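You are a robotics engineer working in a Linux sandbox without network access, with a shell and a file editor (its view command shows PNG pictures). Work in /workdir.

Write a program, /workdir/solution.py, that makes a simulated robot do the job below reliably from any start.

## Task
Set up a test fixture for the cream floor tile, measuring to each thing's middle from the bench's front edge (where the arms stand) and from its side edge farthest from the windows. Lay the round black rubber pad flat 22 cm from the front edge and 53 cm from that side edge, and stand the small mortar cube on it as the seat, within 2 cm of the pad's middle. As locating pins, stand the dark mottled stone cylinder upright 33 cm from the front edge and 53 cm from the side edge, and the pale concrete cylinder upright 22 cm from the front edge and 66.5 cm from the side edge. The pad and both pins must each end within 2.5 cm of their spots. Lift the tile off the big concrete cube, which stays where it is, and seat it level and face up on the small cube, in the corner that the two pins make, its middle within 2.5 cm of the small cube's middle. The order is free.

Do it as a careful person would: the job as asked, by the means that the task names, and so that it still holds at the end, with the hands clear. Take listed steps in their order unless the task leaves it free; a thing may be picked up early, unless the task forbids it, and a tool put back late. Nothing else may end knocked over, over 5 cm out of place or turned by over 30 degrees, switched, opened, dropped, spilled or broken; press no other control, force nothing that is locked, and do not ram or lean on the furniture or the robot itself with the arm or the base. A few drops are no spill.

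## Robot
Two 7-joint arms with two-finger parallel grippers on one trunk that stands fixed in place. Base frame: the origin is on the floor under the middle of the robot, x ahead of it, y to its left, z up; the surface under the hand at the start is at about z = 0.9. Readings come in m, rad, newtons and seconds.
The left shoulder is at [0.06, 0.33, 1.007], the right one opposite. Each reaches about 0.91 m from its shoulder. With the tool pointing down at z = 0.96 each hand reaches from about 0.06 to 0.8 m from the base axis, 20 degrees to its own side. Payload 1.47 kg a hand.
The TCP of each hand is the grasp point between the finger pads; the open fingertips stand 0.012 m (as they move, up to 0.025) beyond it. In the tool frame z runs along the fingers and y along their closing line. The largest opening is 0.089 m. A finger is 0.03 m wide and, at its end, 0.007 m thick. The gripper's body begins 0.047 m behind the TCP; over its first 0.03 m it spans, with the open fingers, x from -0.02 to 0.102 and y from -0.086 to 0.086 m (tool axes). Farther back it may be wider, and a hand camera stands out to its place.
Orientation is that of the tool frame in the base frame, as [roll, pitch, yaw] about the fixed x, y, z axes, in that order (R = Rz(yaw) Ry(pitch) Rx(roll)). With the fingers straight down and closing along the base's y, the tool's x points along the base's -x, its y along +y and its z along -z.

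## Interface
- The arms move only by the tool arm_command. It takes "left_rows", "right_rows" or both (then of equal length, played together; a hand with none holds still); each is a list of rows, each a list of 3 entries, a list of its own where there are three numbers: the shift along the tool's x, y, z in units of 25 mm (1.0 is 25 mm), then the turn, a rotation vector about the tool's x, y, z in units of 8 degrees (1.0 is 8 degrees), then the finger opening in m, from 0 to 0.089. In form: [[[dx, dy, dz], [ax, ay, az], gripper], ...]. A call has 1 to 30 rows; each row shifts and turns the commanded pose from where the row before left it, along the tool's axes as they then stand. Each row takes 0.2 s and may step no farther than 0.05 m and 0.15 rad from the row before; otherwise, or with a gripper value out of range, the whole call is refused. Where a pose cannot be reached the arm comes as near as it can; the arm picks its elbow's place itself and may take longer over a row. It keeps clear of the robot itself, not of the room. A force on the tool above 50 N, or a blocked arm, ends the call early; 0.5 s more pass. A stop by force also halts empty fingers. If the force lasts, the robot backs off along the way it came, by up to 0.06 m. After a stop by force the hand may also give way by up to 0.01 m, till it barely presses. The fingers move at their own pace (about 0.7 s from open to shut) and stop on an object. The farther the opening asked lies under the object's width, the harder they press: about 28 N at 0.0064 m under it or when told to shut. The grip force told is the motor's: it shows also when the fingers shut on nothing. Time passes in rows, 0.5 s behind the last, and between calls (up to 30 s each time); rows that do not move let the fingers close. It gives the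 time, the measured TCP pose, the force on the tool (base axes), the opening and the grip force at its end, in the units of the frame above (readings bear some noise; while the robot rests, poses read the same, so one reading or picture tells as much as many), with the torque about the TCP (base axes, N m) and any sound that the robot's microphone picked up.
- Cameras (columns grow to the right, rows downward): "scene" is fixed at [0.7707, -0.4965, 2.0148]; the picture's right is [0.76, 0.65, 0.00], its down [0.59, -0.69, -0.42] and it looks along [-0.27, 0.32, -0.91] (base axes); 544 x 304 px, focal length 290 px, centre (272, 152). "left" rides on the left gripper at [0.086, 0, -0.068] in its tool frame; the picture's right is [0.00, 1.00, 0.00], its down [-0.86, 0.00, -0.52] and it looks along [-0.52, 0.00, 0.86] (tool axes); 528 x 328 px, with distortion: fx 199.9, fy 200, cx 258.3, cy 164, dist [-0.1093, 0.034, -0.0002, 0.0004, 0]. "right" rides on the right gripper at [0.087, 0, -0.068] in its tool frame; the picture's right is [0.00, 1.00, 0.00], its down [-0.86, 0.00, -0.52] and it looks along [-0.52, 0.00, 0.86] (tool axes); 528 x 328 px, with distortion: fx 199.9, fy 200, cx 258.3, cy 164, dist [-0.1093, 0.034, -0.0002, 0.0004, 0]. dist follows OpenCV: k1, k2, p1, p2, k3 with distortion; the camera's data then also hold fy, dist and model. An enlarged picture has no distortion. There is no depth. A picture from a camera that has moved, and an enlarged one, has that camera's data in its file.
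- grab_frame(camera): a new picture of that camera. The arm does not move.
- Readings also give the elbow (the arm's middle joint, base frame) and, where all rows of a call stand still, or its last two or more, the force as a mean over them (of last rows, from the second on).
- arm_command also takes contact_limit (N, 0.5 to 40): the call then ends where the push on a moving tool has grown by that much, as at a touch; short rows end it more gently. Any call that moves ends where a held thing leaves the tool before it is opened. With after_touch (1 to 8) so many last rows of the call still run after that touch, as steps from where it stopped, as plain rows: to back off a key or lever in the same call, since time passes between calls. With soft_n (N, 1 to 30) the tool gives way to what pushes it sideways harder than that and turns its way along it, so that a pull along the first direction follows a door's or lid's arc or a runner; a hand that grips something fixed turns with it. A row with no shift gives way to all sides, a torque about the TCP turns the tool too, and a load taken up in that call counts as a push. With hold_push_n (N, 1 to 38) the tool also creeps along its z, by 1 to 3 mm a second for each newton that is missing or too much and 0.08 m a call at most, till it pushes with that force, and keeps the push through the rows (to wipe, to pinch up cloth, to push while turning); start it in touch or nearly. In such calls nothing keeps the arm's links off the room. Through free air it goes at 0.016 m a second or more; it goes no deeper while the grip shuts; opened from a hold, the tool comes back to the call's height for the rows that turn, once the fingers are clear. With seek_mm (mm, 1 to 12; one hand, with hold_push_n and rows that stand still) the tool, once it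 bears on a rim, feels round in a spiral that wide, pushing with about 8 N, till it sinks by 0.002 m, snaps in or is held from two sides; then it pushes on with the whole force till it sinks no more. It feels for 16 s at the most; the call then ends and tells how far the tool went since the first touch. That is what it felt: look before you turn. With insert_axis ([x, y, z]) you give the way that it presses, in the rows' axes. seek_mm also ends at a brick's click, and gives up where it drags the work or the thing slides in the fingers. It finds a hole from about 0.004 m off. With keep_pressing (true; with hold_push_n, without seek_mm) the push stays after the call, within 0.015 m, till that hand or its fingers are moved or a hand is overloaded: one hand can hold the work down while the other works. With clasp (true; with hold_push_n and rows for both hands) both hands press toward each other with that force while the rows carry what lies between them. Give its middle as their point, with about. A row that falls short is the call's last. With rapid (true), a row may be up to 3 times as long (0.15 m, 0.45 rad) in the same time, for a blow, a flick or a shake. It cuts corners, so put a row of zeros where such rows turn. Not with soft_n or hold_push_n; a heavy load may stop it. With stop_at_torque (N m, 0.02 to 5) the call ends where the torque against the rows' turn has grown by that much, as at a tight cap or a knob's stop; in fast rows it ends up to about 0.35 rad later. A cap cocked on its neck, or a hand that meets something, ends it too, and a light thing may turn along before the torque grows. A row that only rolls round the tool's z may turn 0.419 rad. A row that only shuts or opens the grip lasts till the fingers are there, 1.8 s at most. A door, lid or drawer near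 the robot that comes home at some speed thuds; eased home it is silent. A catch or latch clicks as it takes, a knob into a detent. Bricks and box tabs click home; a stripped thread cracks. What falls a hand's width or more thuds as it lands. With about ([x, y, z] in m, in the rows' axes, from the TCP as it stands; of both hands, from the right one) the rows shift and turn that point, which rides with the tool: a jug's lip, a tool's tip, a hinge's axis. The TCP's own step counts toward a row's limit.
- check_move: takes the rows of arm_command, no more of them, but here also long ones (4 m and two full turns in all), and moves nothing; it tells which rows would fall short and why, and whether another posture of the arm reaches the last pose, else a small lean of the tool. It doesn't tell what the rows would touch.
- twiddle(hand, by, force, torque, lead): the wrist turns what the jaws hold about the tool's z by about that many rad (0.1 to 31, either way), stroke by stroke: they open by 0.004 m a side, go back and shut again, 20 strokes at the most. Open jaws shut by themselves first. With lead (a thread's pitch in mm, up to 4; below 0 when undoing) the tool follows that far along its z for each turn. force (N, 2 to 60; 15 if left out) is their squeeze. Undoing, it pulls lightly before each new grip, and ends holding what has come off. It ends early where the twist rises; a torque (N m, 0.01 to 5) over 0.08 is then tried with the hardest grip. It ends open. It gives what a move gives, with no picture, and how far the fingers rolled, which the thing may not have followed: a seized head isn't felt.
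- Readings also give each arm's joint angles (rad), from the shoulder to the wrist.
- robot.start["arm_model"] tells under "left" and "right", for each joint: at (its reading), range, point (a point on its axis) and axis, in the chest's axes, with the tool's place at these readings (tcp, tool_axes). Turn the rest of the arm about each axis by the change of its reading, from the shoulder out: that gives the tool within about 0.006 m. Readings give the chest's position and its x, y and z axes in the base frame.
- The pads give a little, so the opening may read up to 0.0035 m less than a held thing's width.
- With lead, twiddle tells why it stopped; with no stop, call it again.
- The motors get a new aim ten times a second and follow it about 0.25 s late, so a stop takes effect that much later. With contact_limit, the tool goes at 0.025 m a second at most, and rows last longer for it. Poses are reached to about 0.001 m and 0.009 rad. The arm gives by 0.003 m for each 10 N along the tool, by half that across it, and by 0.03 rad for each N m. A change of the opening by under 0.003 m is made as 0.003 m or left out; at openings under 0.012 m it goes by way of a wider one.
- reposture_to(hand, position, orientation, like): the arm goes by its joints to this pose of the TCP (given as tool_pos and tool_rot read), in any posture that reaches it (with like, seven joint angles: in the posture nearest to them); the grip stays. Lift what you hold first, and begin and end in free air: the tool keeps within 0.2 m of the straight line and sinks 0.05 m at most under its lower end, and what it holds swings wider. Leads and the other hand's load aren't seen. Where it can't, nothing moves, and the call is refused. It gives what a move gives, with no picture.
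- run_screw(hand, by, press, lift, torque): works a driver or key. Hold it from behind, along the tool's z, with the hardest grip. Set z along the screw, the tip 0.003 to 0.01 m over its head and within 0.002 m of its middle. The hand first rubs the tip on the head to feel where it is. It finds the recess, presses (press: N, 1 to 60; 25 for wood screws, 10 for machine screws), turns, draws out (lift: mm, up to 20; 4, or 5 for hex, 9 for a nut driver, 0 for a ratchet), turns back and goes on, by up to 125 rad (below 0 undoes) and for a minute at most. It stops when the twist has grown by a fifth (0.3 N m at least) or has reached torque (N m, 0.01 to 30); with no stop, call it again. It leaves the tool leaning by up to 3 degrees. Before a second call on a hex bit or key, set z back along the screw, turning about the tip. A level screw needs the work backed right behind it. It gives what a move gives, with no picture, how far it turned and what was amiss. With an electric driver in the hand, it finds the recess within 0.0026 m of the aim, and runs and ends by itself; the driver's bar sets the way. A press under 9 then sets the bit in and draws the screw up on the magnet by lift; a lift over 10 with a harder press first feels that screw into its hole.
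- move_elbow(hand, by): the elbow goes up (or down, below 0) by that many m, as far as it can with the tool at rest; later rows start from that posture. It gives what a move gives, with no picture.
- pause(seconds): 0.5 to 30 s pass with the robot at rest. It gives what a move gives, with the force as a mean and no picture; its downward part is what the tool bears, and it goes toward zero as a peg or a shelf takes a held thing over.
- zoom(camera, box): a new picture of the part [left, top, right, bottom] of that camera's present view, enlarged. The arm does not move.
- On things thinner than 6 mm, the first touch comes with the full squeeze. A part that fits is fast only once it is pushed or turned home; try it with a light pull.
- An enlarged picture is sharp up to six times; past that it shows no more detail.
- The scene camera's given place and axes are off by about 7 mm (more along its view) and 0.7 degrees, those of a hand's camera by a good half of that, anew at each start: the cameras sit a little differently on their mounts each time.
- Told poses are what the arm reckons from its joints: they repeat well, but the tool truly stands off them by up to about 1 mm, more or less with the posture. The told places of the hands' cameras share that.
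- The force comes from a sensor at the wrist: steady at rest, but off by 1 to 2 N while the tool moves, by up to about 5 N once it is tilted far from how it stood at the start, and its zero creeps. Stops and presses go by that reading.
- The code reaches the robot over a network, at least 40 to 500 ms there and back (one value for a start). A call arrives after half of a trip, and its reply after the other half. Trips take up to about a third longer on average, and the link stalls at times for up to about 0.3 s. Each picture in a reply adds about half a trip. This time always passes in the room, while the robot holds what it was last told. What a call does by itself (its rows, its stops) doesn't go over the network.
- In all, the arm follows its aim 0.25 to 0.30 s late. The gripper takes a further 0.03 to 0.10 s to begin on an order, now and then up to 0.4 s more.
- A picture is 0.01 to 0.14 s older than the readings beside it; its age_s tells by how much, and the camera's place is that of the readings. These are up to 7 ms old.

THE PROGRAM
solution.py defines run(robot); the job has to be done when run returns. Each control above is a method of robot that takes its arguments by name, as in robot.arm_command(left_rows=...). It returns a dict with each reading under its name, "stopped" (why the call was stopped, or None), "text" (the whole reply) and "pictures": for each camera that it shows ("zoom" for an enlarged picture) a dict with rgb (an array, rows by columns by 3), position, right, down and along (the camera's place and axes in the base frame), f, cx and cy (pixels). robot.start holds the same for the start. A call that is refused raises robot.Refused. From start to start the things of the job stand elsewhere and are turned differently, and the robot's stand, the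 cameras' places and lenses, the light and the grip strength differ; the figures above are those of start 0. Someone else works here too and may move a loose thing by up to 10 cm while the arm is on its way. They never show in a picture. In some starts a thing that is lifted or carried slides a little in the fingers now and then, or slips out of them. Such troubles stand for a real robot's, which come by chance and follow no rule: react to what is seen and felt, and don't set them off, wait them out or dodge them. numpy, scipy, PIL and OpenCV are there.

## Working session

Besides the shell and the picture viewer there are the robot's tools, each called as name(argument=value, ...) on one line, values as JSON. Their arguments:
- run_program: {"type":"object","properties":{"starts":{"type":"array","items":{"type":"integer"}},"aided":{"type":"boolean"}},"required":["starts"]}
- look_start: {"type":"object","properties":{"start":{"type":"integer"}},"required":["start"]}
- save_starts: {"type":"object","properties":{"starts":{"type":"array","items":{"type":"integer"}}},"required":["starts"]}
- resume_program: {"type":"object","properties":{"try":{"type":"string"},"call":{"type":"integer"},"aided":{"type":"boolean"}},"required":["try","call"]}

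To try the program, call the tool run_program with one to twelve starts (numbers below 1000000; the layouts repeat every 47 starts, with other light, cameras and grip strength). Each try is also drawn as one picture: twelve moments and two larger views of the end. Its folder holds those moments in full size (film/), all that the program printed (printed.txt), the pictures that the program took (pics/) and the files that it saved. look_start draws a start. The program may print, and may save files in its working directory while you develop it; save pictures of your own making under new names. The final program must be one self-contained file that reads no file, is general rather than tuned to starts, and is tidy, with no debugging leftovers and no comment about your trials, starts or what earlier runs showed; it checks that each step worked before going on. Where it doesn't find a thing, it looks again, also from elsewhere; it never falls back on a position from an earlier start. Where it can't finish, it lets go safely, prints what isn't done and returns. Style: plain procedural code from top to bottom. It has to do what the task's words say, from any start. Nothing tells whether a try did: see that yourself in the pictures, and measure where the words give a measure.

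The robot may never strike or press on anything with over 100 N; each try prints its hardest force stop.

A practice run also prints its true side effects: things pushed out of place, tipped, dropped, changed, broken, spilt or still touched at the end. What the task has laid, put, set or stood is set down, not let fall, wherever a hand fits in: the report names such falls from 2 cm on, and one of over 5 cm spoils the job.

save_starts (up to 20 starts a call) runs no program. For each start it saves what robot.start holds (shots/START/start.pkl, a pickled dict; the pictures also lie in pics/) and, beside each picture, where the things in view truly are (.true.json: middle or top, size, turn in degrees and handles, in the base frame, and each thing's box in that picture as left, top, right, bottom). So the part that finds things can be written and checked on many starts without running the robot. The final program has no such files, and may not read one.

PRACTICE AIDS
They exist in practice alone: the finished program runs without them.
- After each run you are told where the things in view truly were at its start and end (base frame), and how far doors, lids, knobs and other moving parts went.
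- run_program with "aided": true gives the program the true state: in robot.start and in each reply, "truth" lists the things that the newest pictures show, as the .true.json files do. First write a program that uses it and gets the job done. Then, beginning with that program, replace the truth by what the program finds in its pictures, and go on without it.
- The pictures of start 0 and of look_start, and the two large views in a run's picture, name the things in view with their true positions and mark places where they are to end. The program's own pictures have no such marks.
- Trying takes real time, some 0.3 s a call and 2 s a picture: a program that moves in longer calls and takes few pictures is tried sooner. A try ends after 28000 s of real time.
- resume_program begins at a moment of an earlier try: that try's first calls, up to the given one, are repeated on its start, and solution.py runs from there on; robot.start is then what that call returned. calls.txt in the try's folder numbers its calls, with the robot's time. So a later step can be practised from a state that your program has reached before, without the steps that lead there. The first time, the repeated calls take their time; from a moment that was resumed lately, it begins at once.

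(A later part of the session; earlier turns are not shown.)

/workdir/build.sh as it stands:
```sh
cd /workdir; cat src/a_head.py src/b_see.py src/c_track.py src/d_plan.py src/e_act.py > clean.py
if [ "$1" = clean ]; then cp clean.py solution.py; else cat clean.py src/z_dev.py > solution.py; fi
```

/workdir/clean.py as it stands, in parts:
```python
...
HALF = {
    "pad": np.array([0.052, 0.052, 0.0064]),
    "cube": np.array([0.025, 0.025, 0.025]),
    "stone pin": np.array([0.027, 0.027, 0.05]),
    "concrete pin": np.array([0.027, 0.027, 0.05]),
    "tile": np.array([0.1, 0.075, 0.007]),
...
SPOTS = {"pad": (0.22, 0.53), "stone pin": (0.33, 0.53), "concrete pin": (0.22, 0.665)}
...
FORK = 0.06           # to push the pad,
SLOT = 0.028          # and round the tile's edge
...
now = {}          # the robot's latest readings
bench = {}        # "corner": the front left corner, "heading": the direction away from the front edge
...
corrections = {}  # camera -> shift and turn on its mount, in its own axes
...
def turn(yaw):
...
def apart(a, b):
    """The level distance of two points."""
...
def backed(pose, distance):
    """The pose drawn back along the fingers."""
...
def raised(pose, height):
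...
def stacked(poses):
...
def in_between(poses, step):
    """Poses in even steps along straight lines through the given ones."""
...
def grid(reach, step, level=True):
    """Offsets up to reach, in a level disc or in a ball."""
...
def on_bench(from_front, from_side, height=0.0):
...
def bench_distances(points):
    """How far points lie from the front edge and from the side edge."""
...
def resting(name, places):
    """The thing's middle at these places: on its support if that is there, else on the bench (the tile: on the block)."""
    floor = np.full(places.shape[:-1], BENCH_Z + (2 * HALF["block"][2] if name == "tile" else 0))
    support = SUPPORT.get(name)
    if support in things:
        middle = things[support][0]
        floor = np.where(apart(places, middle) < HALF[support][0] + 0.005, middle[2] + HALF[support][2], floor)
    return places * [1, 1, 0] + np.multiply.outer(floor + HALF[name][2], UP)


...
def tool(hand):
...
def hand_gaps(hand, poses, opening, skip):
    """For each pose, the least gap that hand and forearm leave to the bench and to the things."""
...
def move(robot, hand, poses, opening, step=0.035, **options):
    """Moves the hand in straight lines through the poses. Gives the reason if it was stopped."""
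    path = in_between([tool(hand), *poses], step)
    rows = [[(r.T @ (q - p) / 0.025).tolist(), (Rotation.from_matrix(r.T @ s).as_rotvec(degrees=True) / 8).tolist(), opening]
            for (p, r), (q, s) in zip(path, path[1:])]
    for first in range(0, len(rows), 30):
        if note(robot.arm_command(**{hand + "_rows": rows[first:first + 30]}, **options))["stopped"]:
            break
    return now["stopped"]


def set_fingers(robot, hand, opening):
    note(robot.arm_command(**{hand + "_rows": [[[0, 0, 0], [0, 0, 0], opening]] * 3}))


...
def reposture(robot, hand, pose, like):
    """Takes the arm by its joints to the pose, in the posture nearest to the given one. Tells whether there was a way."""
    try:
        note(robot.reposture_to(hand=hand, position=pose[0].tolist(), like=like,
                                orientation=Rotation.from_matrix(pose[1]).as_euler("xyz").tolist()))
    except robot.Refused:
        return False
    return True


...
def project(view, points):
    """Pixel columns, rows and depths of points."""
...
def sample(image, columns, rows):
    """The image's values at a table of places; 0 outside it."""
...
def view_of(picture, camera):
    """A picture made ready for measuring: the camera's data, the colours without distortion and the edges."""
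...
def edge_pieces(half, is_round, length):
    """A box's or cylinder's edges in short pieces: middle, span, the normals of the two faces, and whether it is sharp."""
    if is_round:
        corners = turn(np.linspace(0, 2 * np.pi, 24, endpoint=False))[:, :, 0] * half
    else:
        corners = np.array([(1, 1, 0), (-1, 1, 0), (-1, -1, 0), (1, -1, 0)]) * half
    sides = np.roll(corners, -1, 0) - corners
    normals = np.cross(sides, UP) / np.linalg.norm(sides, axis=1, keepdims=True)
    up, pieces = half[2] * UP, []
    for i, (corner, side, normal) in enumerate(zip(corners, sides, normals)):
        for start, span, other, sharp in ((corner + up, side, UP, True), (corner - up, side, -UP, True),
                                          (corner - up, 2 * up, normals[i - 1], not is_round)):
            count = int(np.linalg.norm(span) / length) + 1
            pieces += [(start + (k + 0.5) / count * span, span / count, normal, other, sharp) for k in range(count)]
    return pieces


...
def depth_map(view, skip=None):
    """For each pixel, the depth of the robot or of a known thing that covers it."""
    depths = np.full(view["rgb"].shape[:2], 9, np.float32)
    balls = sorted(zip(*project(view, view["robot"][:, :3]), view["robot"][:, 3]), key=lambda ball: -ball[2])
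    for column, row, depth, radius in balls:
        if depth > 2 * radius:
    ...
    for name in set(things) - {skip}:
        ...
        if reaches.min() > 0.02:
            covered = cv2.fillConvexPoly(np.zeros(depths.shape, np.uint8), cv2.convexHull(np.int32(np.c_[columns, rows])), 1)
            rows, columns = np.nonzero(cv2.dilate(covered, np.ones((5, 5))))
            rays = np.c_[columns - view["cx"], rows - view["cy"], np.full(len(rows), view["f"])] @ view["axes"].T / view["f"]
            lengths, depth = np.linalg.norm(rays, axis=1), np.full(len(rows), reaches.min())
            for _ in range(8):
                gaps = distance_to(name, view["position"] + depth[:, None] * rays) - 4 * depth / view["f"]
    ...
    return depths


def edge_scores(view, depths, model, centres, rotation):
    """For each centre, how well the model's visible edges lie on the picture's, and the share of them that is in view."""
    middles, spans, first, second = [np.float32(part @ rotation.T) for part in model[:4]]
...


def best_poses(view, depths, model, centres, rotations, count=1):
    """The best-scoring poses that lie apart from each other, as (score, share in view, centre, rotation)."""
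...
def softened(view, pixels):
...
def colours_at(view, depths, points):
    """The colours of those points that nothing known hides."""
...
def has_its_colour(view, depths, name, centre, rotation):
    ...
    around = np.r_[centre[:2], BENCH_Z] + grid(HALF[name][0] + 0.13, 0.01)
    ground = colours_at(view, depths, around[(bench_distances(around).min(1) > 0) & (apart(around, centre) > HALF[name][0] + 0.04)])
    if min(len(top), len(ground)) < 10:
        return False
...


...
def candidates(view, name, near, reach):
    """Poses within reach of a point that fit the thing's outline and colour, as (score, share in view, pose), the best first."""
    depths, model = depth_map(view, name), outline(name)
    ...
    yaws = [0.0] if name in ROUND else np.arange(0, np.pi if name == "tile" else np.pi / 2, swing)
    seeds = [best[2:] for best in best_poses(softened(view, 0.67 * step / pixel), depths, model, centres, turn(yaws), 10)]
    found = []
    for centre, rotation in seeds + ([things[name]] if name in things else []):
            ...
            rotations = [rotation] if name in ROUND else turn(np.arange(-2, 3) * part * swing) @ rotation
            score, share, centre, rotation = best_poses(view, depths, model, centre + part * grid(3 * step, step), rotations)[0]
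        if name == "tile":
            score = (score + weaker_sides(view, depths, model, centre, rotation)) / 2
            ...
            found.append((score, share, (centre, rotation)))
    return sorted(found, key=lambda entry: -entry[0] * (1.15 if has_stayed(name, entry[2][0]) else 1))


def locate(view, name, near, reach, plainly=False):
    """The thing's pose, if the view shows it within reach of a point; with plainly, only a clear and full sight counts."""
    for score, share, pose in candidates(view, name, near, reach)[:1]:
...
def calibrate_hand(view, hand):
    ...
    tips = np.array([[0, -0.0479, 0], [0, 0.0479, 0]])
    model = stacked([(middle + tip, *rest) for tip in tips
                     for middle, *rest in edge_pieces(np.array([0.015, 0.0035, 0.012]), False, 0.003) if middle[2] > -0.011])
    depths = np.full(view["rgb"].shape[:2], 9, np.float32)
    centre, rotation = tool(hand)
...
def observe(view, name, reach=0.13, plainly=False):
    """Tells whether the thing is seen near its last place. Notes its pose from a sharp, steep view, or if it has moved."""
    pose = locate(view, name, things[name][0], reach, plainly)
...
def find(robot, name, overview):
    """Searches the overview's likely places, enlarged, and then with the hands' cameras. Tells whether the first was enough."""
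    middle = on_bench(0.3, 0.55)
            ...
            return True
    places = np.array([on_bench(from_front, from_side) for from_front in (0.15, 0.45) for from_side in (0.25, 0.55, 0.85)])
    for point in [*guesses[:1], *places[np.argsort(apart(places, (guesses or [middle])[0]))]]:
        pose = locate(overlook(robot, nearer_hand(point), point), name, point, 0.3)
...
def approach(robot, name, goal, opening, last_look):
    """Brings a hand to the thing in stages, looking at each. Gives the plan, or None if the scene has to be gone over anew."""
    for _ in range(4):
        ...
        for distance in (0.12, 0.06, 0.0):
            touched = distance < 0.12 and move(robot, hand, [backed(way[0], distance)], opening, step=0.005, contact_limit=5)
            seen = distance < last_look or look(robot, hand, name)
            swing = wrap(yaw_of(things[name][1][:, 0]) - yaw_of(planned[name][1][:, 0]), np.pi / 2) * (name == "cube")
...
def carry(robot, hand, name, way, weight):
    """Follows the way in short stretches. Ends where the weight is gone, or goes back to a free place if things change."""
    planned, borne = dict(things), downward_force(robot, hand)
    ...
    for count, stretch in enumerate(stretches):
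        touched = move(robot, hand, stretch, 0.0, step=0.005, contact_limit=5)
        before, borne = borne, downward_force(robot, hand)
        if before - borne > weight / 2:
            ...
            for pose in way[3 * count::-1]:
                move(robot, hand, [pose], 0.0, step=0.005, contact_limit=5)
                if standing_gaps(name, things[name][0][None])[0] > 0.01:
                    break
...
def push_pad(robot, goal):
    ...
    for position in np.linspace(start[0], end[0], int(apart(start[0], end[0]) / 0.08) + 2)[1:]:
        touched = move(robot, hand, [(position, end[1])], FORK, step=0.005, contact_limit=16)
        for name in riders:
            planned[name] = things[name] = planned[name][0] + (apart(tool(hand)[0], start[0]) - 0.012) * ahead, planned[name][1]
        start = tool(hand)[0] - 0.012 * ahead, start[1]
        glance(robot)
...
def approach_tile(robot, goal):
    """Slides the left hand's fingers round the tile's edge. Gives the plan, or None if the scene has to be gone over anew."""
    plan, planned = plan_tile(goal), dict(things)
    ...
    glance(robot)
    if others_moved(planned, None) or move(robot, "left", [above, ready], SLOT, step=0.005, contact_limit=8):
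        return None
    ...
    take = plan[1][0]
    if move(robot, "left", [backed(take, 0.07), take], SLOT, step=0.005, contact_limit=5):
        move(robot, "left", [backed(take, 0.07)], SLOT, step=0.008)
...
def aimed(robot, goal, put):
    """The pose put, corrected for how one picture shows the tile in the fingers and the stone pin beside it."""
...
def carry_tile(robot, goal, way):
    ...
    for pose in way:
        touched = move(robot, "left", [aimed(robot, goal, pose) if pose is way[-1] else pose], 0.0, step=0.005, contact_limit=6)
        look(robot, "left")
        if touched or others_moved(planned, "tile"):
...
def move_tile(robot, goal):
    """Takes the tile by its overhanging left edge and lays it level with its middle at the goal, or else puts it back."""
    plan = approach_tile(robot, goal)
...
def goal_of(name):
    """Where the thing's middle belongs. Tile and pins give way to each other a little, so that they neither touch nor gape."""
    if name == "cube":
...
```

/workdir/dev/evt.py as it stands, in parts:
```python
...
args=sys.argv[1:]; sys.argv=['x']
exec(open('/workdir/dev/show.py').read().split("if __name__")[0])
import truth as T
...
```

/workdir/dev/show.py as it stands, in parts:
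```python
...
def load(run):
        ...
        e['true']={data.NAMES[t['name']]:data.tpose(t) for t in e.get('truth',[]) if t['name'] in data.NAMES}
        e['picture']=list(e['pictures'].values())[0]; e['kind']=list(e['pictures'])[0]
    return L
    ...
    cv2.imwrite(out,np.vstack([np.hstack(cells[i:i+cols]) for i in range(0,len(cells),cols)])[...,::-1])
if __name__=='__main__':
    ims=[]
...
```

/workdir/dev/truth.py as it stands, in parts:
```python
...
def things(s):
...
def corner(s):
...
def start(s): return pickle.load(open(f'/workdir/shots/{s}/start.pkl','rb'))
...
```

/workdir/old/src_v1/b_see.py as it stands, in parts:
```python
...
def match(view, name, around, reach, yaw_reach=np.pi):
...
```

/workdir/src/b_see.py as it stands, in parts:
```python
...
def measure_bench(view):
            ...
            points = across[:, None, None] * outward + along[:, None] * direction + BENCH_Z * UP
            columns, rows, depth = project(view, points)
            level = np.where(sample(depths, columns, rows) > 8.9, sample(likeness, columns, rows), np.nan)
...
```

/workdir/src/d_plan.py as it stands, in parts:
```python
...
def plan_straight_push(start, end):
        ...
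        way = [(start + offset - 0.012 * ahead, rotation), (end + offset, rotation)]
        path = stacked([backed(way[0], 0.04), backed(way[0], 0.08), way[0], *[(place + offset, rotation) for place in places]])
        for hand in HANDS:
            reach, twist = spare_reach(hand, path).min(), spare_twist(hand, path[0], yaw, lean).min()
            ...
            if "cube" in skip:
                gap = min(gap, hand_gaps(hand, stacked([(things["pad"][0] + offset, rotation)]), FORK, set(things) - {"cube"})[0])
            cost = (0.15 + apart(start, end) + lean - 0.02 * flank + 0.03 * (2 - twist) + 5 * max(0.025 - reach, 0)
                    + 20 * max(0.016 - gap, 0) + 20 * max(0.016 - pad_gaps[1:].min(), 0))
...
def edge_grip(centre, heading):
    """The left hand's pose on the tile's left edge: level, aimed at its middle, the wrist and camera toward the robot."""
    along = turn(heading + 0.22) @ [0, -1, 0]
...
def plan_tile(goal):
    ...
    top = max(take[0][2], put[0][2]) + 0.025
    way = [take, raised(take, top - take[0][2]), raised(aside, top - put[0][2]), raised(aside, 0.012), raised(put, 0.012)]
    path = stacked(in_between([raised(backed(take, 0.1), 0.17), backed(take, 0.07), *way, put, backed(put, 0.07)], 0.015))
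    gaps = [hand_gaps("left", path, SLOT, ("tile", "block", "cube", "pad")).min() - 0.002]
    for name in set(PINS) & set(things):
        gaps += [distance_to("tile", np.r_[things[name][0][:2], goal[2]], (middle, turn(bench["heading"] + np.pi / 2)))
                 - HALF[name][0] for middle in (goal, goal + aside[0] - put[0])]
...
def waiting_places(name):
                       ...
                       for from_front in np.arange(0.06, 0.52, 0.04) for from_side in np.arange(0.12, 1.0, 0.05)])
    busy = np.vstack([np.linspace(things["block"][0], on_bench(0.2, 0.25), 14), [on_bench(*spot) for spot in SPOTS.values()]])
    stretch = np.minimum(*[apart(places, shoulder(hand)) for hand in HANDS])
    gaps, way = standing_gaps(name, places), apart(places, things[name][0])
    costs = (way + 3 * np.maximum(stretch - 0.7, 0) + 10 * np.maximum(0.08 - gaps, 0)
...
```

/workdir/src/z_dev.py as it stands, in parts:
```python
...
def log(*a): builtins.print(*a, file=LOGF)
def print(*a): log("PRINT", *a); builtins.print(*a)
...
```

```bash
cd /workdir; cat > dev/margins.py <<'EOF'
import sys,re,glob,collections,numpy as np
F=collections.defaultdict(list); T=collections.defaultdict(list)
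for d in sys.argv[1:]:
    cam=None; calibrated=False
    for l in open(d+'/log.txt'):
        m=re.match(r'  view #(\d+) (\w+)',l)
        if m: cam=m[2]; idx=m[1]
        if 'work_on' in l: calibrated=True
        m=re.match(r'\s+see (.*?) ([-\d.]+)/([\d.]+) .*ERR \[(.*?)\]',l)
        if m and calibrated:
            e=np.linalg.norm([float(x) for x in m[4].split()][:2]); k=(m[1],'scene' if cam=='scene' else 'hand')
            (F if e>12 else T)[k].append((float(m[2]),float(m[3]),round(e),d.split('/')[1],idx))
for k in sorted(T):
    t=np.array([x[0] for x in T[k] if x[1]>0.7])
    print(k,len(t),np.percentile(t,[0,2,10,50]).round(2),'false:',len(F[k]),' '.join('%.2f/%.2f:%dmm@%s#%s'%x for x in sorted(F[k],reverse=True)[:3]))
EOF
python3 dev/margins.py runs/01[34]_*; grep -h "TRUE-MOVED [ct]" runs/01[1-4]*/log.txt | grep -v concrete | head
```

```text
('concrete pin', 'hand') 113 [0.35 0.37 0.4  0.53] false: 6 0.18/0.50:43mm@014_start18#18 0.16/0.81:117mm@014_start20#41 0.15/0.69:69mm@014_start21#17
('concrete pin', 'scene') 288 [0.37 0.45 0.51 0.57] false: 0 
('cube', 'hand') 177 [0.31 0.34 0.38 0.49] false: 13 0.35/0.54:103mm@013_start13#75 0.27/0.56:84mm@013_start13#73 0.25/0.88:70mm@013_start14#30
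('cube', 'scene') 192 [0.24 0.32 0.36 0.45] false: 5 0.28/0.95:12mm@013_start12#33 0.27/1.00:20mm@013_start4#21 0.17/0.66:122mm@014_start21#60
('pad', 'hand') 189 [0.46 0.47 0.5  0.57] false: 16 0.33/0.41:18mm@014_start19#57 0.29/0.50:17mm@013_start14#58 0.29/0.46:15mm@013_start11#25
('pad', 'scene') 186 [0.41 0.61 0.7  0.76] false: 2 0.35/0.46:14mm@013_start4#30 0.23/0.41:16mm@013_start6#33
('stone pin', 'hand') 140 [0.32 0.34 0.42 0.53] false: 57 0.36/0.40:21mm@014_start19#62 0.29/0.59:27mm@013_start12#63 0.26/0.59:29mm@013_start13#64
('stone pin', 'scene') 314 [0.43 0.44 0.49 0.6 ] false: 0 
('tile', 'hand') 29 [0.18 0.22 0.29 0.45] false: 37 0.50/1.00:15mm@013_start4#51 0.46/0.41:74mm@013_start4#65 0.42/0.49:57mm@013_start25#70
('tile', 'scene') 387 [0.19 0.32 0.45 0.55] false: 14 0.37/1.00:34mm@013_start11#75 0.36/1.00:33mm@013_start11#44 0.35/1.00:35mm@013_start11#69
```

```bash
cd /workdir; grep -B6 -A8 "view #51 " runs/013_start4/log.txt | cut -c1-150; for r in runs/01[34]_*; do grep -A3 "o 0.02[0-9]* 0\.[0-9] $" $r/log.txt | grep "see tile" | tail -1; done; python3 dev/show.py 013_start4 51 65 013_start11 75 70 8
```

```text
   c139 t299.8 left [202, 452] z70 err [ 1. -1.  7.] 0.8 F [0.7, -0.2, -4.4] o 0.0139 28.0 stopped in row 9 (left hand): the force on the tool changed
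      force 3.7
   c141 t303.1 left [202, 452] z69 err [0. 0. 2.] 0.4 F [-0.6, 0.6, 0.8] o 0.0139 28.1 
      force -2.6
   c143 t308.1 left [202, 451] z68  F [0.5, 0.3, 0.4] o 0.0276 0.0 
   c144 t311.1 left [187, 382] z71 err [ 0.  0. -2.] 0.1 F [0.8, 0.1, -0.1] o 0.0276 0.1 
  view #51 left c145
     see tile 0.50/1.00 [235, 536] shift 13 ERR [15. -3. -0.] next 0.49
   c146 t313.9 left [187, 383] z270 err [-0. -1.  0.] 0.2 F [0.7, 0.1, 0.0] o 0.0276 0.1 
   c147 t318.4 left [-46, -70] z350 err [-1.  0.  0.] 0.2 F [0.0, 0.1, 0.5] o 0.0276 0.1 
  view #52 scene c148
     see tile 0.68/1.00 [224, 533] shift 1 ERR [ 4.  0. -0.] next 0.68
  view #53 scene c149
     see tile 0.61/0.97 [225, 533] shift 1 ERR [ 5. -0. -0.] next 0.61
     see stone pin 0.53/0.81 [333, 529] shift 1 ERR [ 5. -0.  0.] next 0.53
     see tile 0.66/1.00 [221, 532] shift 0 ERR [ 0. -1. -0.] next 0.66
     see tile 0.64/1.00 [222, 532] shift 0 ERR [ 2. -0. -0.] next 0.64
     see tile 0.65/1.00 [223, 533] shift 0 ERR [ 1. -1. -0.] next 0.65
     see tile 0.62/1.00 [222, 533] shift 0 ERR [-0.  0. -0.] next 0.62
     see tile 0.54/0.95 [222, 533] shift 2 ERR [ 1.  0. -0.] next 0.53
     see tile 0.68/1.00 [224, 533] shift 1 ERR [ 4.  0. -0.] next 0.68
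     see tile 0.64/1.00 [224, 533] shift 1 ERR [ 2. -0. -0.] next 0.64
     see tile 0.55/1.00 [224, 533] shift 1 ERR [ 0.  1. -0.] next 0.54
     see tile 0.56/1.00 [223, 532] shift 1 ERR [ 2. -2. -0.] next 0.56
     see tile 0.59/1.00 [225, 533] shift 0 ERR [ 1.  0. -0.] next 0.59
     see tile 0.65/1.00 [220, 533] shift 1 ERR [ 1.  2. -0.] next 0.64
     see tile 0.64/1.00 [223, 533] shift 1 ERR [ 0. -1. -0.] next 0.64
     see tile 0.59/1.00 [223, 532] shift 1 ERR [ 2. -1. -0.] next 0.59
     see tile 0.68/1.00 [223, 533] shift 1 ERR [ 2.  0. -0.] next 0.68
     see tile 0.54/0.95 [223, 533] shift 1 ERR [ 2. -1. -0.] next 0.54
     see tile 0.58/0.94 [222, 531] shift 0 ERR [ 1. -2. -0.] next 0.58
```

View /tmp/show.png

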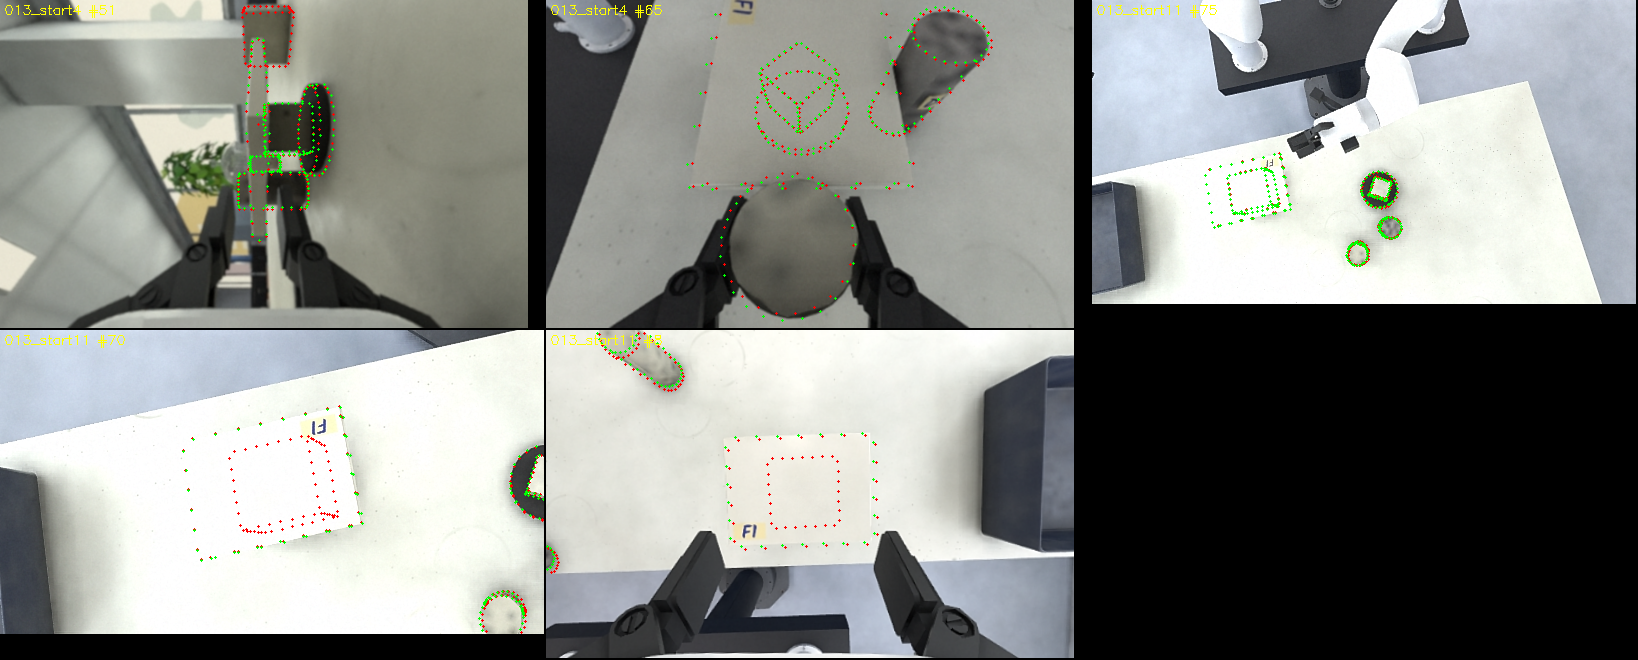

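```bash
cd /workdir; cat > /tmp/t7.py <<'EOF'
import sys
sys.argv=['x']
exec(open('/workdir/dev/show.py').read().split("if __name__")[0])
import truth as T
ims=[]
import collections
print(collections.Counter(n for s in range(34) for n in T.things(s)))
for s in range(0,34,2):
    st=T.start(s); now.clear(); now.update(st); things.clear(); corrections.clear(); bench.update(corner=np.r_[T.corner(s),0.9],heading=0.0)
    v=view_of(st['pictures']['scene'],'scene')
    U,V=np.meshgrid(np.arange(0.9,-0.1,-0.004),np.arange(-0.1,1.5,0.004),indexing='ij')
    P=np.stack([T.corner(s)[0]+U,T.corner(s)[1]-V,0*U+0.9],-1)
    c,r,_=project(v,P); im=np.ascontiguousarray(sample(v['rgb'],c,r).clip(0,255).astype(np.uint8))
    cv2.line(im,(int(1.1/0.004),0),(int(1.1/0.004),250),(255,0,0),1); cv2.putText(im,str(s),(3,15),0,0.5,(255,255,0),1)
    ims.append(im)
while len(ims)%4: ims.append(0*ims[0])
cv2.imwrite('/tmp/show.png',np.vstack([np.hstack(ims[i:i+4]) for i in range(0,len(ims),4)])[...,::-1])
EOF
python3 /tmp/t7.py
```

```text
Counter({'capping pad': 34, 'mortar cube': 34, 'rock core': 34, 'drilled concrete core': 34, 'floor tile': 34, 'concrete cube': 34, 'far bench top': 28, 'far bench front first drawer': 8, 'far bench front second drawer': 1})
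```

View /tmp/show.png

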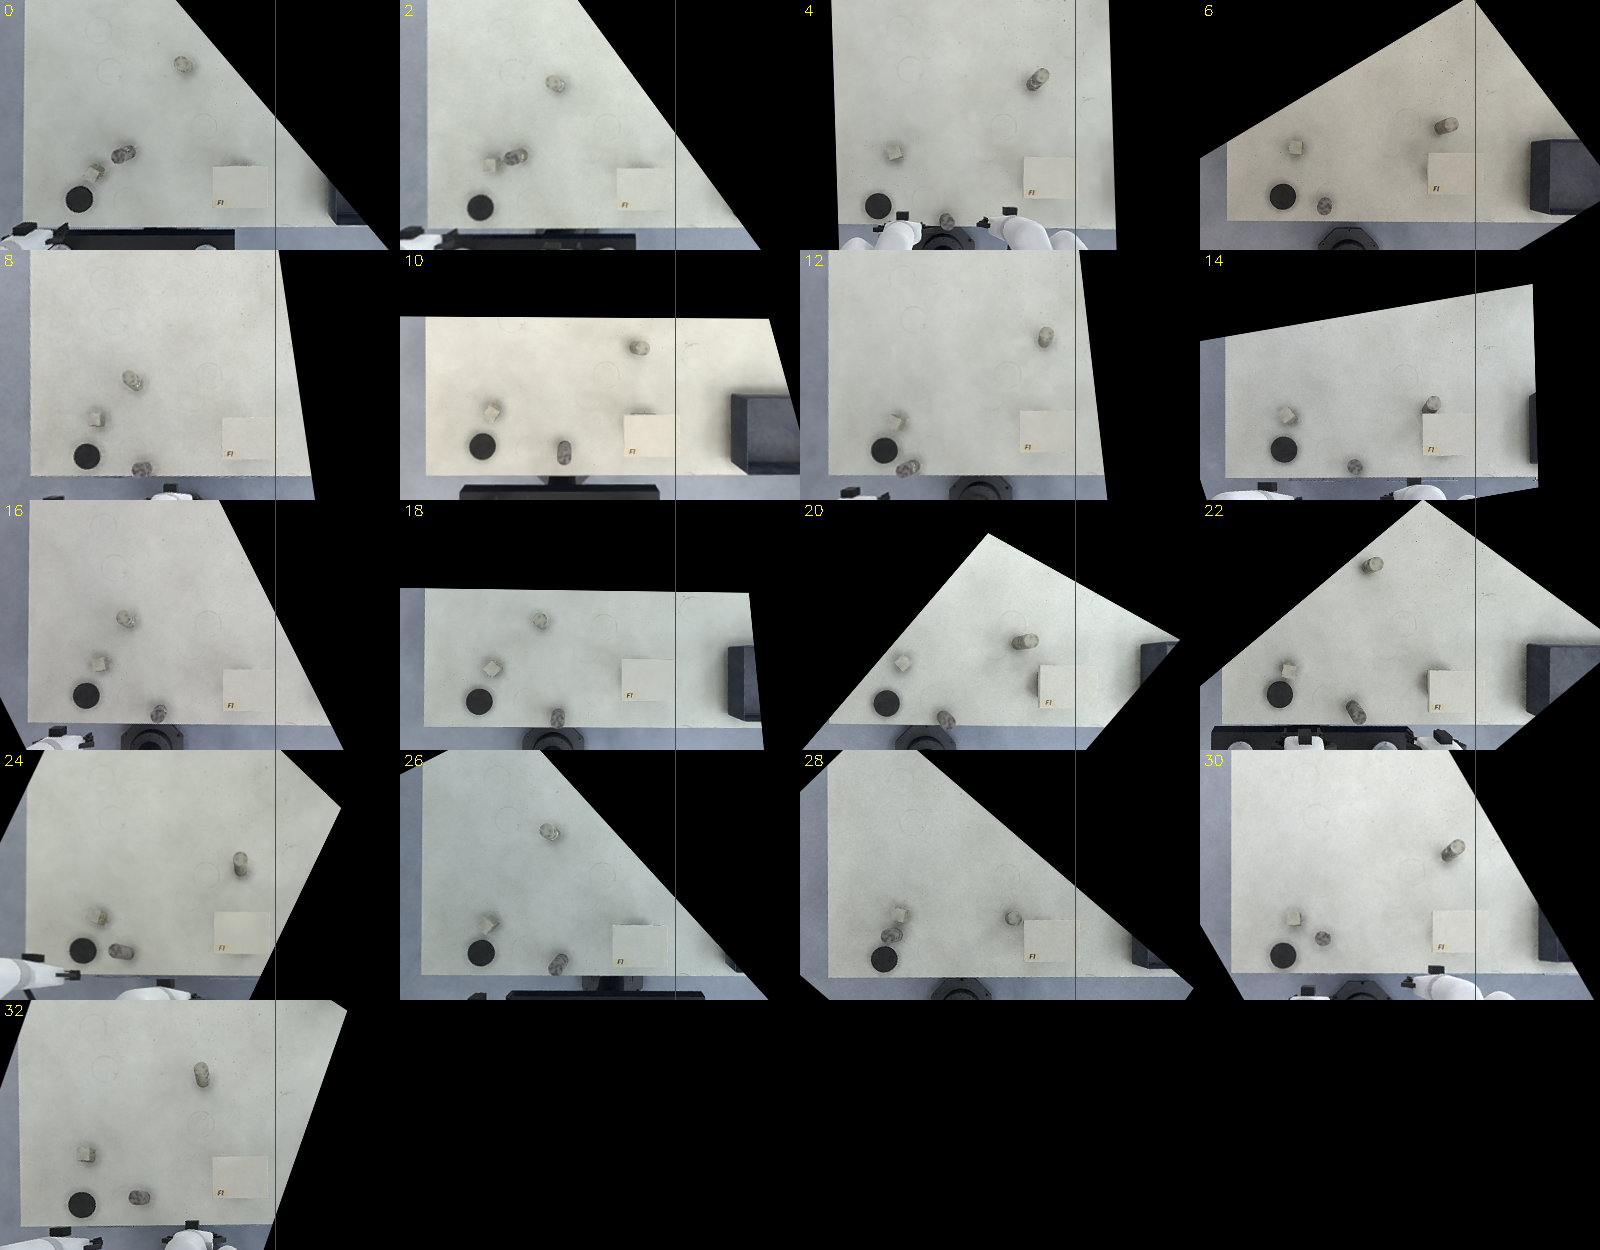

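```bash
cd /workdir; python3 - <<'EOF'
def edit(p, pairs):
    s=open(p).read()
    for old,new in pairs:
        assert s.count(old)==1,(p,old)
        s=s.replace(old,new)
    open(p,'w').write(s)

edit('src/a_head.py',[
('''    """The thing's middle at these places: on its support if that is there, else on the bench (the tile: on the block)."""''',
 '''    """The thing's middle at these places: on its support where that is, else on the bench or (the tile) the block."""'''),
('''    rows = [[(r.T @ (q - p) / 0.025).tolist(), (Rotation.from_matrix(r.T @ s).as_rotvec(degrees=True) / 8).tolist(), opening]
            for (p, r), (q, s) in zip(path, path[1:])]
''','''    rows = []
    for (p, r), (q, s) in zip(path, path[1:]):
        shift, twist = r.T @ (q - p), Rotation.from_matrix(r.T @ s).as_rotvec(degrees=True)
        rows.append([(shift / 0.025).tolist(), (twist / 8).tolist(), opening])
'''),
('''    """Takes the arm by its joints to the pose, in the posture nearest to the given one. Tells whether there was a way."""''',
 '''    """Takes the arm by its joints to the pose, in a posture like the given one. Tells whether there was a way."""'''),
])
edit('src/b_see.py',[
('''    """A box's or cylinder's edges in short pieces: middle, span, the normals of the two faces, and whether it is sharp."""''',
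 '''    """A box's or cylinder's edges in short pieces: middle, span, both faces' normals, and whether it is sharp."""'''),
('''            covered = cv2.fillConvexPoly(np.zeros(depths.shape, np.uint8), cv2.convexHull(np.int32(np.c_[columns, rows])), 1)
''','''            hull = cv2.convexHull(np.int32(np.c_[columns, rows]))
            covered = cv2.fillConvexPoly(np.zeros(depths.shape, np.uint8), hull, 1)
'''),
('''            rays = np.c_[columns - view["cx"], rows - view["cy"], np.full(len(rows), view["f"])] @ view["axes"].T / view["f"]
''','''            rays = np.c_[columns - view["cx"], rows - view["cy"], np.full(len(rows), view["f"])]
            rays = rays @ view["axes"].T / view["f"]
'''),
('''    """For each centre, how well the model's visible edges lie on the picture's, and the share of them that is in view."""''',
 '''    """For each centre, how well the model's visible edges lie on the picture's, and the share of them in view."""'''),
('''    ground = colours_at(view, depths, around[(bench_distances(around).min(1) > 0) & (apart(around, centre) > HALF[name][0] + 0.04)])
''','''    is_bare = (bench_distances(around).min(1) > 0) & (apart(around, centre) > HALF[name][0] + 0.04)
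    ground = colours_at(view, depths, around[is_bare])
'''),
('''    """Poses within reach of a point that fit the thing's outline and colour, as (score, share in view, pose), the best first."""''',
 '''    """Poses near a point that fit the thing's outline and colour, as (score, share in view, pose), the best first."""'''),
('''    seeds = [best[2:] for best in best_poses(softened(view, 0.67 * step / pixel), depths, model, centres, turn(yaws), 10)]
''','''    coarse = softened(view, 0.67 * step / pixel)
    seeds = [best[2:] for best in best_poses(coarse, depths, model, centres, turn(yaws), 10)]
'''),
('''            score, share, centre, rotation = best_poses(view, depths, model, centre + part * grid(3 * step, step), rotations)[0]
''','''            centres = centre + part * grid(3 * step, step)
            score, share, centre, rotation = best_poses(view, depths, model, centres, rotations)[0]
'''),
('''(1.15 if has_stayed''','''(1.3 if has_stayed'''),
('''    """The thing's pose, if the view shows it within reach of a point; with plainly, only a clear and full sight counts."""''',
 '''    """The thing's pose, if the view shows it near the point. With plainly, only a clear and full sight counts."""'''),
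('''    model = stacked([(middle + tip, *rest) for tip in tips
                     for middle, *rest in edge_pieces(np.array([0.015, 0.0035, 0.012]), False, 0.003) if middle[2] > -0.011])
''','''    finger = edge_pieces(np.array([0.015, 0.0035, 0.012]), False, 0.003)
    model = stacked([(middle + tip, *rest) for tip in tips for middle, *rest in finger if middle[2] > -0.011])
'''),
])
edit('src/c_track.py',[
('''    """Tells whether the thing is seen near its last place. Notes its pose from a sharp, steep view, or if it has moved."""''',
 '''    """Tells whether the thing is seen near its last place. Notes its pose from a sharp, steep view or if it moved."""'''),
('''    """Searches the overview's likely places, enlarged, and then with the hands' cameras. Tells whether the first was enough."""''',
 '''    """Searches close-ups of the likely places, then with the hands' cameras. Tells whether a close-up was enough."""'''),
('''    places = np.array([on_bench(from_front, from_side) for from_front in (0.15, 0.45) for from_side in (0.25, 0.55, 0.85)])
''','''    places = np.array([on_bench(front, side) for front in (0.15, 0.45) for side in (0.25, 0.55, 0.85)])
'''),
])
edit('src/d_plan.py',[
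('''        path = stacked([backed(way[0], 0.04), backed(way[0], 0.08), way[0], *[(place + offset, rotation) for place in places]])
''','''        path = stacked([backed(way[0], distance) for distance in (0, 0.04, 0.08)]
                       + [(place + offset, rotation) for place in places])
'''),
('''                gap = min(gap, hand_gaps(hand, stacked([(things["pad"][0] + offset, rotation)]), FORK, set(things) - {"cube"})[0])
''','''                pushing = stacked([(things["pad"][0] + offset, rotation)])
                gap = min(gap, hand_gaps(hand, pushing, FORK, set(things) - {"cube"})[0])
'''),
('''    """The left hand's pose on the tile's left edge: level, aimed at its middle, the wrist and camera toward the robot."""''',
 '''    """The left hand's pose on the tile's left edge: level, aimed at its middle, wrist and camera toward the robot."""'''),
('''    way = [take, raised(take, top - take[0][2]), raised(aside, top - put[0][2]), raised(aside, 0.012), raised(put, 0.012)]
    path = stacked(in_between([raised(backed(take, 0.1), 0.17), backed(take, 0.07), *way, put, backed(put, 0.07)], 0.015))
''','''    way = [take, raised(take, top - take[0][2]), raised(aside, top - put[0][2]),
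           raised(aside, 0.012), raised(put, 0.012)]
    there_and_away = [raised(backed(take, 0.1), 0.17), backed(take, 0.07), *way, put, backed(put, 0.07)]
    path = stacked(in_between(there_and_away, 0.015))
'''),
('''    busy = np.vstack([np.linspace(things["block"][0], on_bench(0.2, 0.25), 14), [on_bench(*spot) for spot in SPOTS.values()]])
''','''    busy = np.vstack([np.linspace(things["block"][0], on_bench(0.2, 0.25), 14),
                      [on_bench(*spot) for spot in SPOTS.values()]])
'''),
])
edit('src/e_act.py',[
('''    """Brings a hand to the thing in stages, looking at each. Gives the plan, or None if the scene has to be gone over anew."""''',
 '''    """Brings a hand to the thing in stages, looking at each. Gives the plan, or None if the scene has changed."""'''),
('''            touched = distance < 0.12 and move(robot, hand, [backed(way[0], distance)], opening, step=0.005, contact_limit=5)
''','''            touched = distance < 0.12 and feel_along(robot, hand, [backed(way[0], distance)], opening)
'''),
('''    """Follows the way in short stretches. Ends where the weight is gone, or goes back to a free place if things change."""''',
 '''    """Follows the way in stretches. Ends where the weight is gone, or goes back to a free place if things change."""'''),
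('''        touched = move(robot, hand, stretch, 0.0, step=0.005, contact_limit=5)
''','''        touched = feel_along(robot, hand, stretch, 0.0)
'''),
('''                move(robot, hand, [pose], 0.0, step=0.005, contact_limit=5)
''','''                feel_along(robot, hand, [pose], 0.0)
'''),
('''        touched = move(robot, hand, [(position, end[1])], FORK, step=0.005, contact_limit=16)
        for name in riders:
            planned[name] = things[name] = planned[name][0] + (apart(tool(hand)[0], start[0]) - 0.012) * ahead, planned[name][1]
''','''        touched = feel_along(robot, hand, [(position, end[1])], FORK, limit=16)
        shift = (apart(tool(hand)[0], start[0]) - 0.012) * ahead
        for name in riders:
            planned[name] = things[name] = planned[name][0] + shift, planned[name][1]
'''),
('''    """Slides the left hand's fingers round the tile's edge. Gives the plan, or None if the scene has to be gone over anew."""''',
 '''    """Slides the left hand's fingers round the tile's edge. Gives the plan, or None if the scene has changed."""'''),
('''move(robot, "left", [above, ready], SLOT, step=0.005, contact_limit=8):''','''feel_along(robot, "left", [above, ready], SLOT, limit=8):'''),
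('''move(robot, "left", [backed(take, 0.07), take], SLOT, step=0.005, contact_limit=5):''','''feel_along(robot, "left", [backed(take, 0.07), take], SLOT):'''),
('''        touched = move(robot, "left", [aimed(robot, goal, pose) if pose is way[-1] else pose], 0.0, step=0.005, contact_limit=6)
''','''        touched = feel_along(robot, "left", [aimed(robot, goal, pose) if pose is way[-1] else pose], 0.0, limit=6)
'''),
('''    """Takes the tile by its overhanging left edge and lays it level with its middle at the goal, or else puts it back."""''',
 '''    """Takes the tile by its overhanging left edge and lays it level at the goal, or else puts it back."""'''),
('''    """Where the thing's middle belongs. Tile and pins give way to each other a little, so that they neither touch nor gape."""''',
 '''    """Where the thing's middle belongs. Tile and pins give way a little, so that they neither touch nor gape."""'''),
])
edit('src/a_head.py',[
('''def set_fingers(robot, hand, opening):''','''def feel_along(robot, hand, poses, opening, limit=5):
    """Moves slowly through the poses, stopping at a touch. Tells whether it was stopped."""
    return bool(move(robot, hand, poses, opening, step=0.005, contact_limit=limit))


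def set_fingers(robot, hand, opening):'''),
])
EOF
bash build.sh; awk 'length>120{print FILENAME":"FNR":"length": "$0}' src/[a-e]_*.py; python3 - <<'EOF'
import ast,re
s=open('/workdir/clean.py').read(); t=ast.parse(s)
names=[n.name for n in t.body if isinstance(n,(ast.FunctionDef,ast.ClassDef))]+[x.id for n in t.body if isinstance(n,ast.Assign) for x in n.targets]
print([n for n in names if len(re.findall(r'\b%s\b'%n,s))<2], len(s.split('\n')))
for f in t.body:
    if isinstance(f,ast.FunctionDef):
        st={n.id for n in ast.walk(f) if isinstance(n,ast.Name) and isinstance(n.ctx,ast.Store)}|{a.arg for a in f.args.args}
        ld={n.id for n in ast.walk(f) if isinstance(n,ast.Name) and isinstance(n.ctx,ast.Load)}
        if st-ld-{'_'}: print(f.name,st-ld)
        if st&set(names): print('shadows',f.name,st&set(names))
EOF
```

```text
['run'] 1210
measure_bench {'depth', '_'}
```

```bash
cd /workdir; sed -i 's/            columns, rows, depth = project(view, points)$/            columns, rows, _ = project(view, points)/' src/b_see.py; grep -n "columns, rows, _ = project" src/b_see.py; bash build.sh
```

```text
206:    columns, rows, _ = project(view, centres)
284:            columns, rows, _ = project(view, points)
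```

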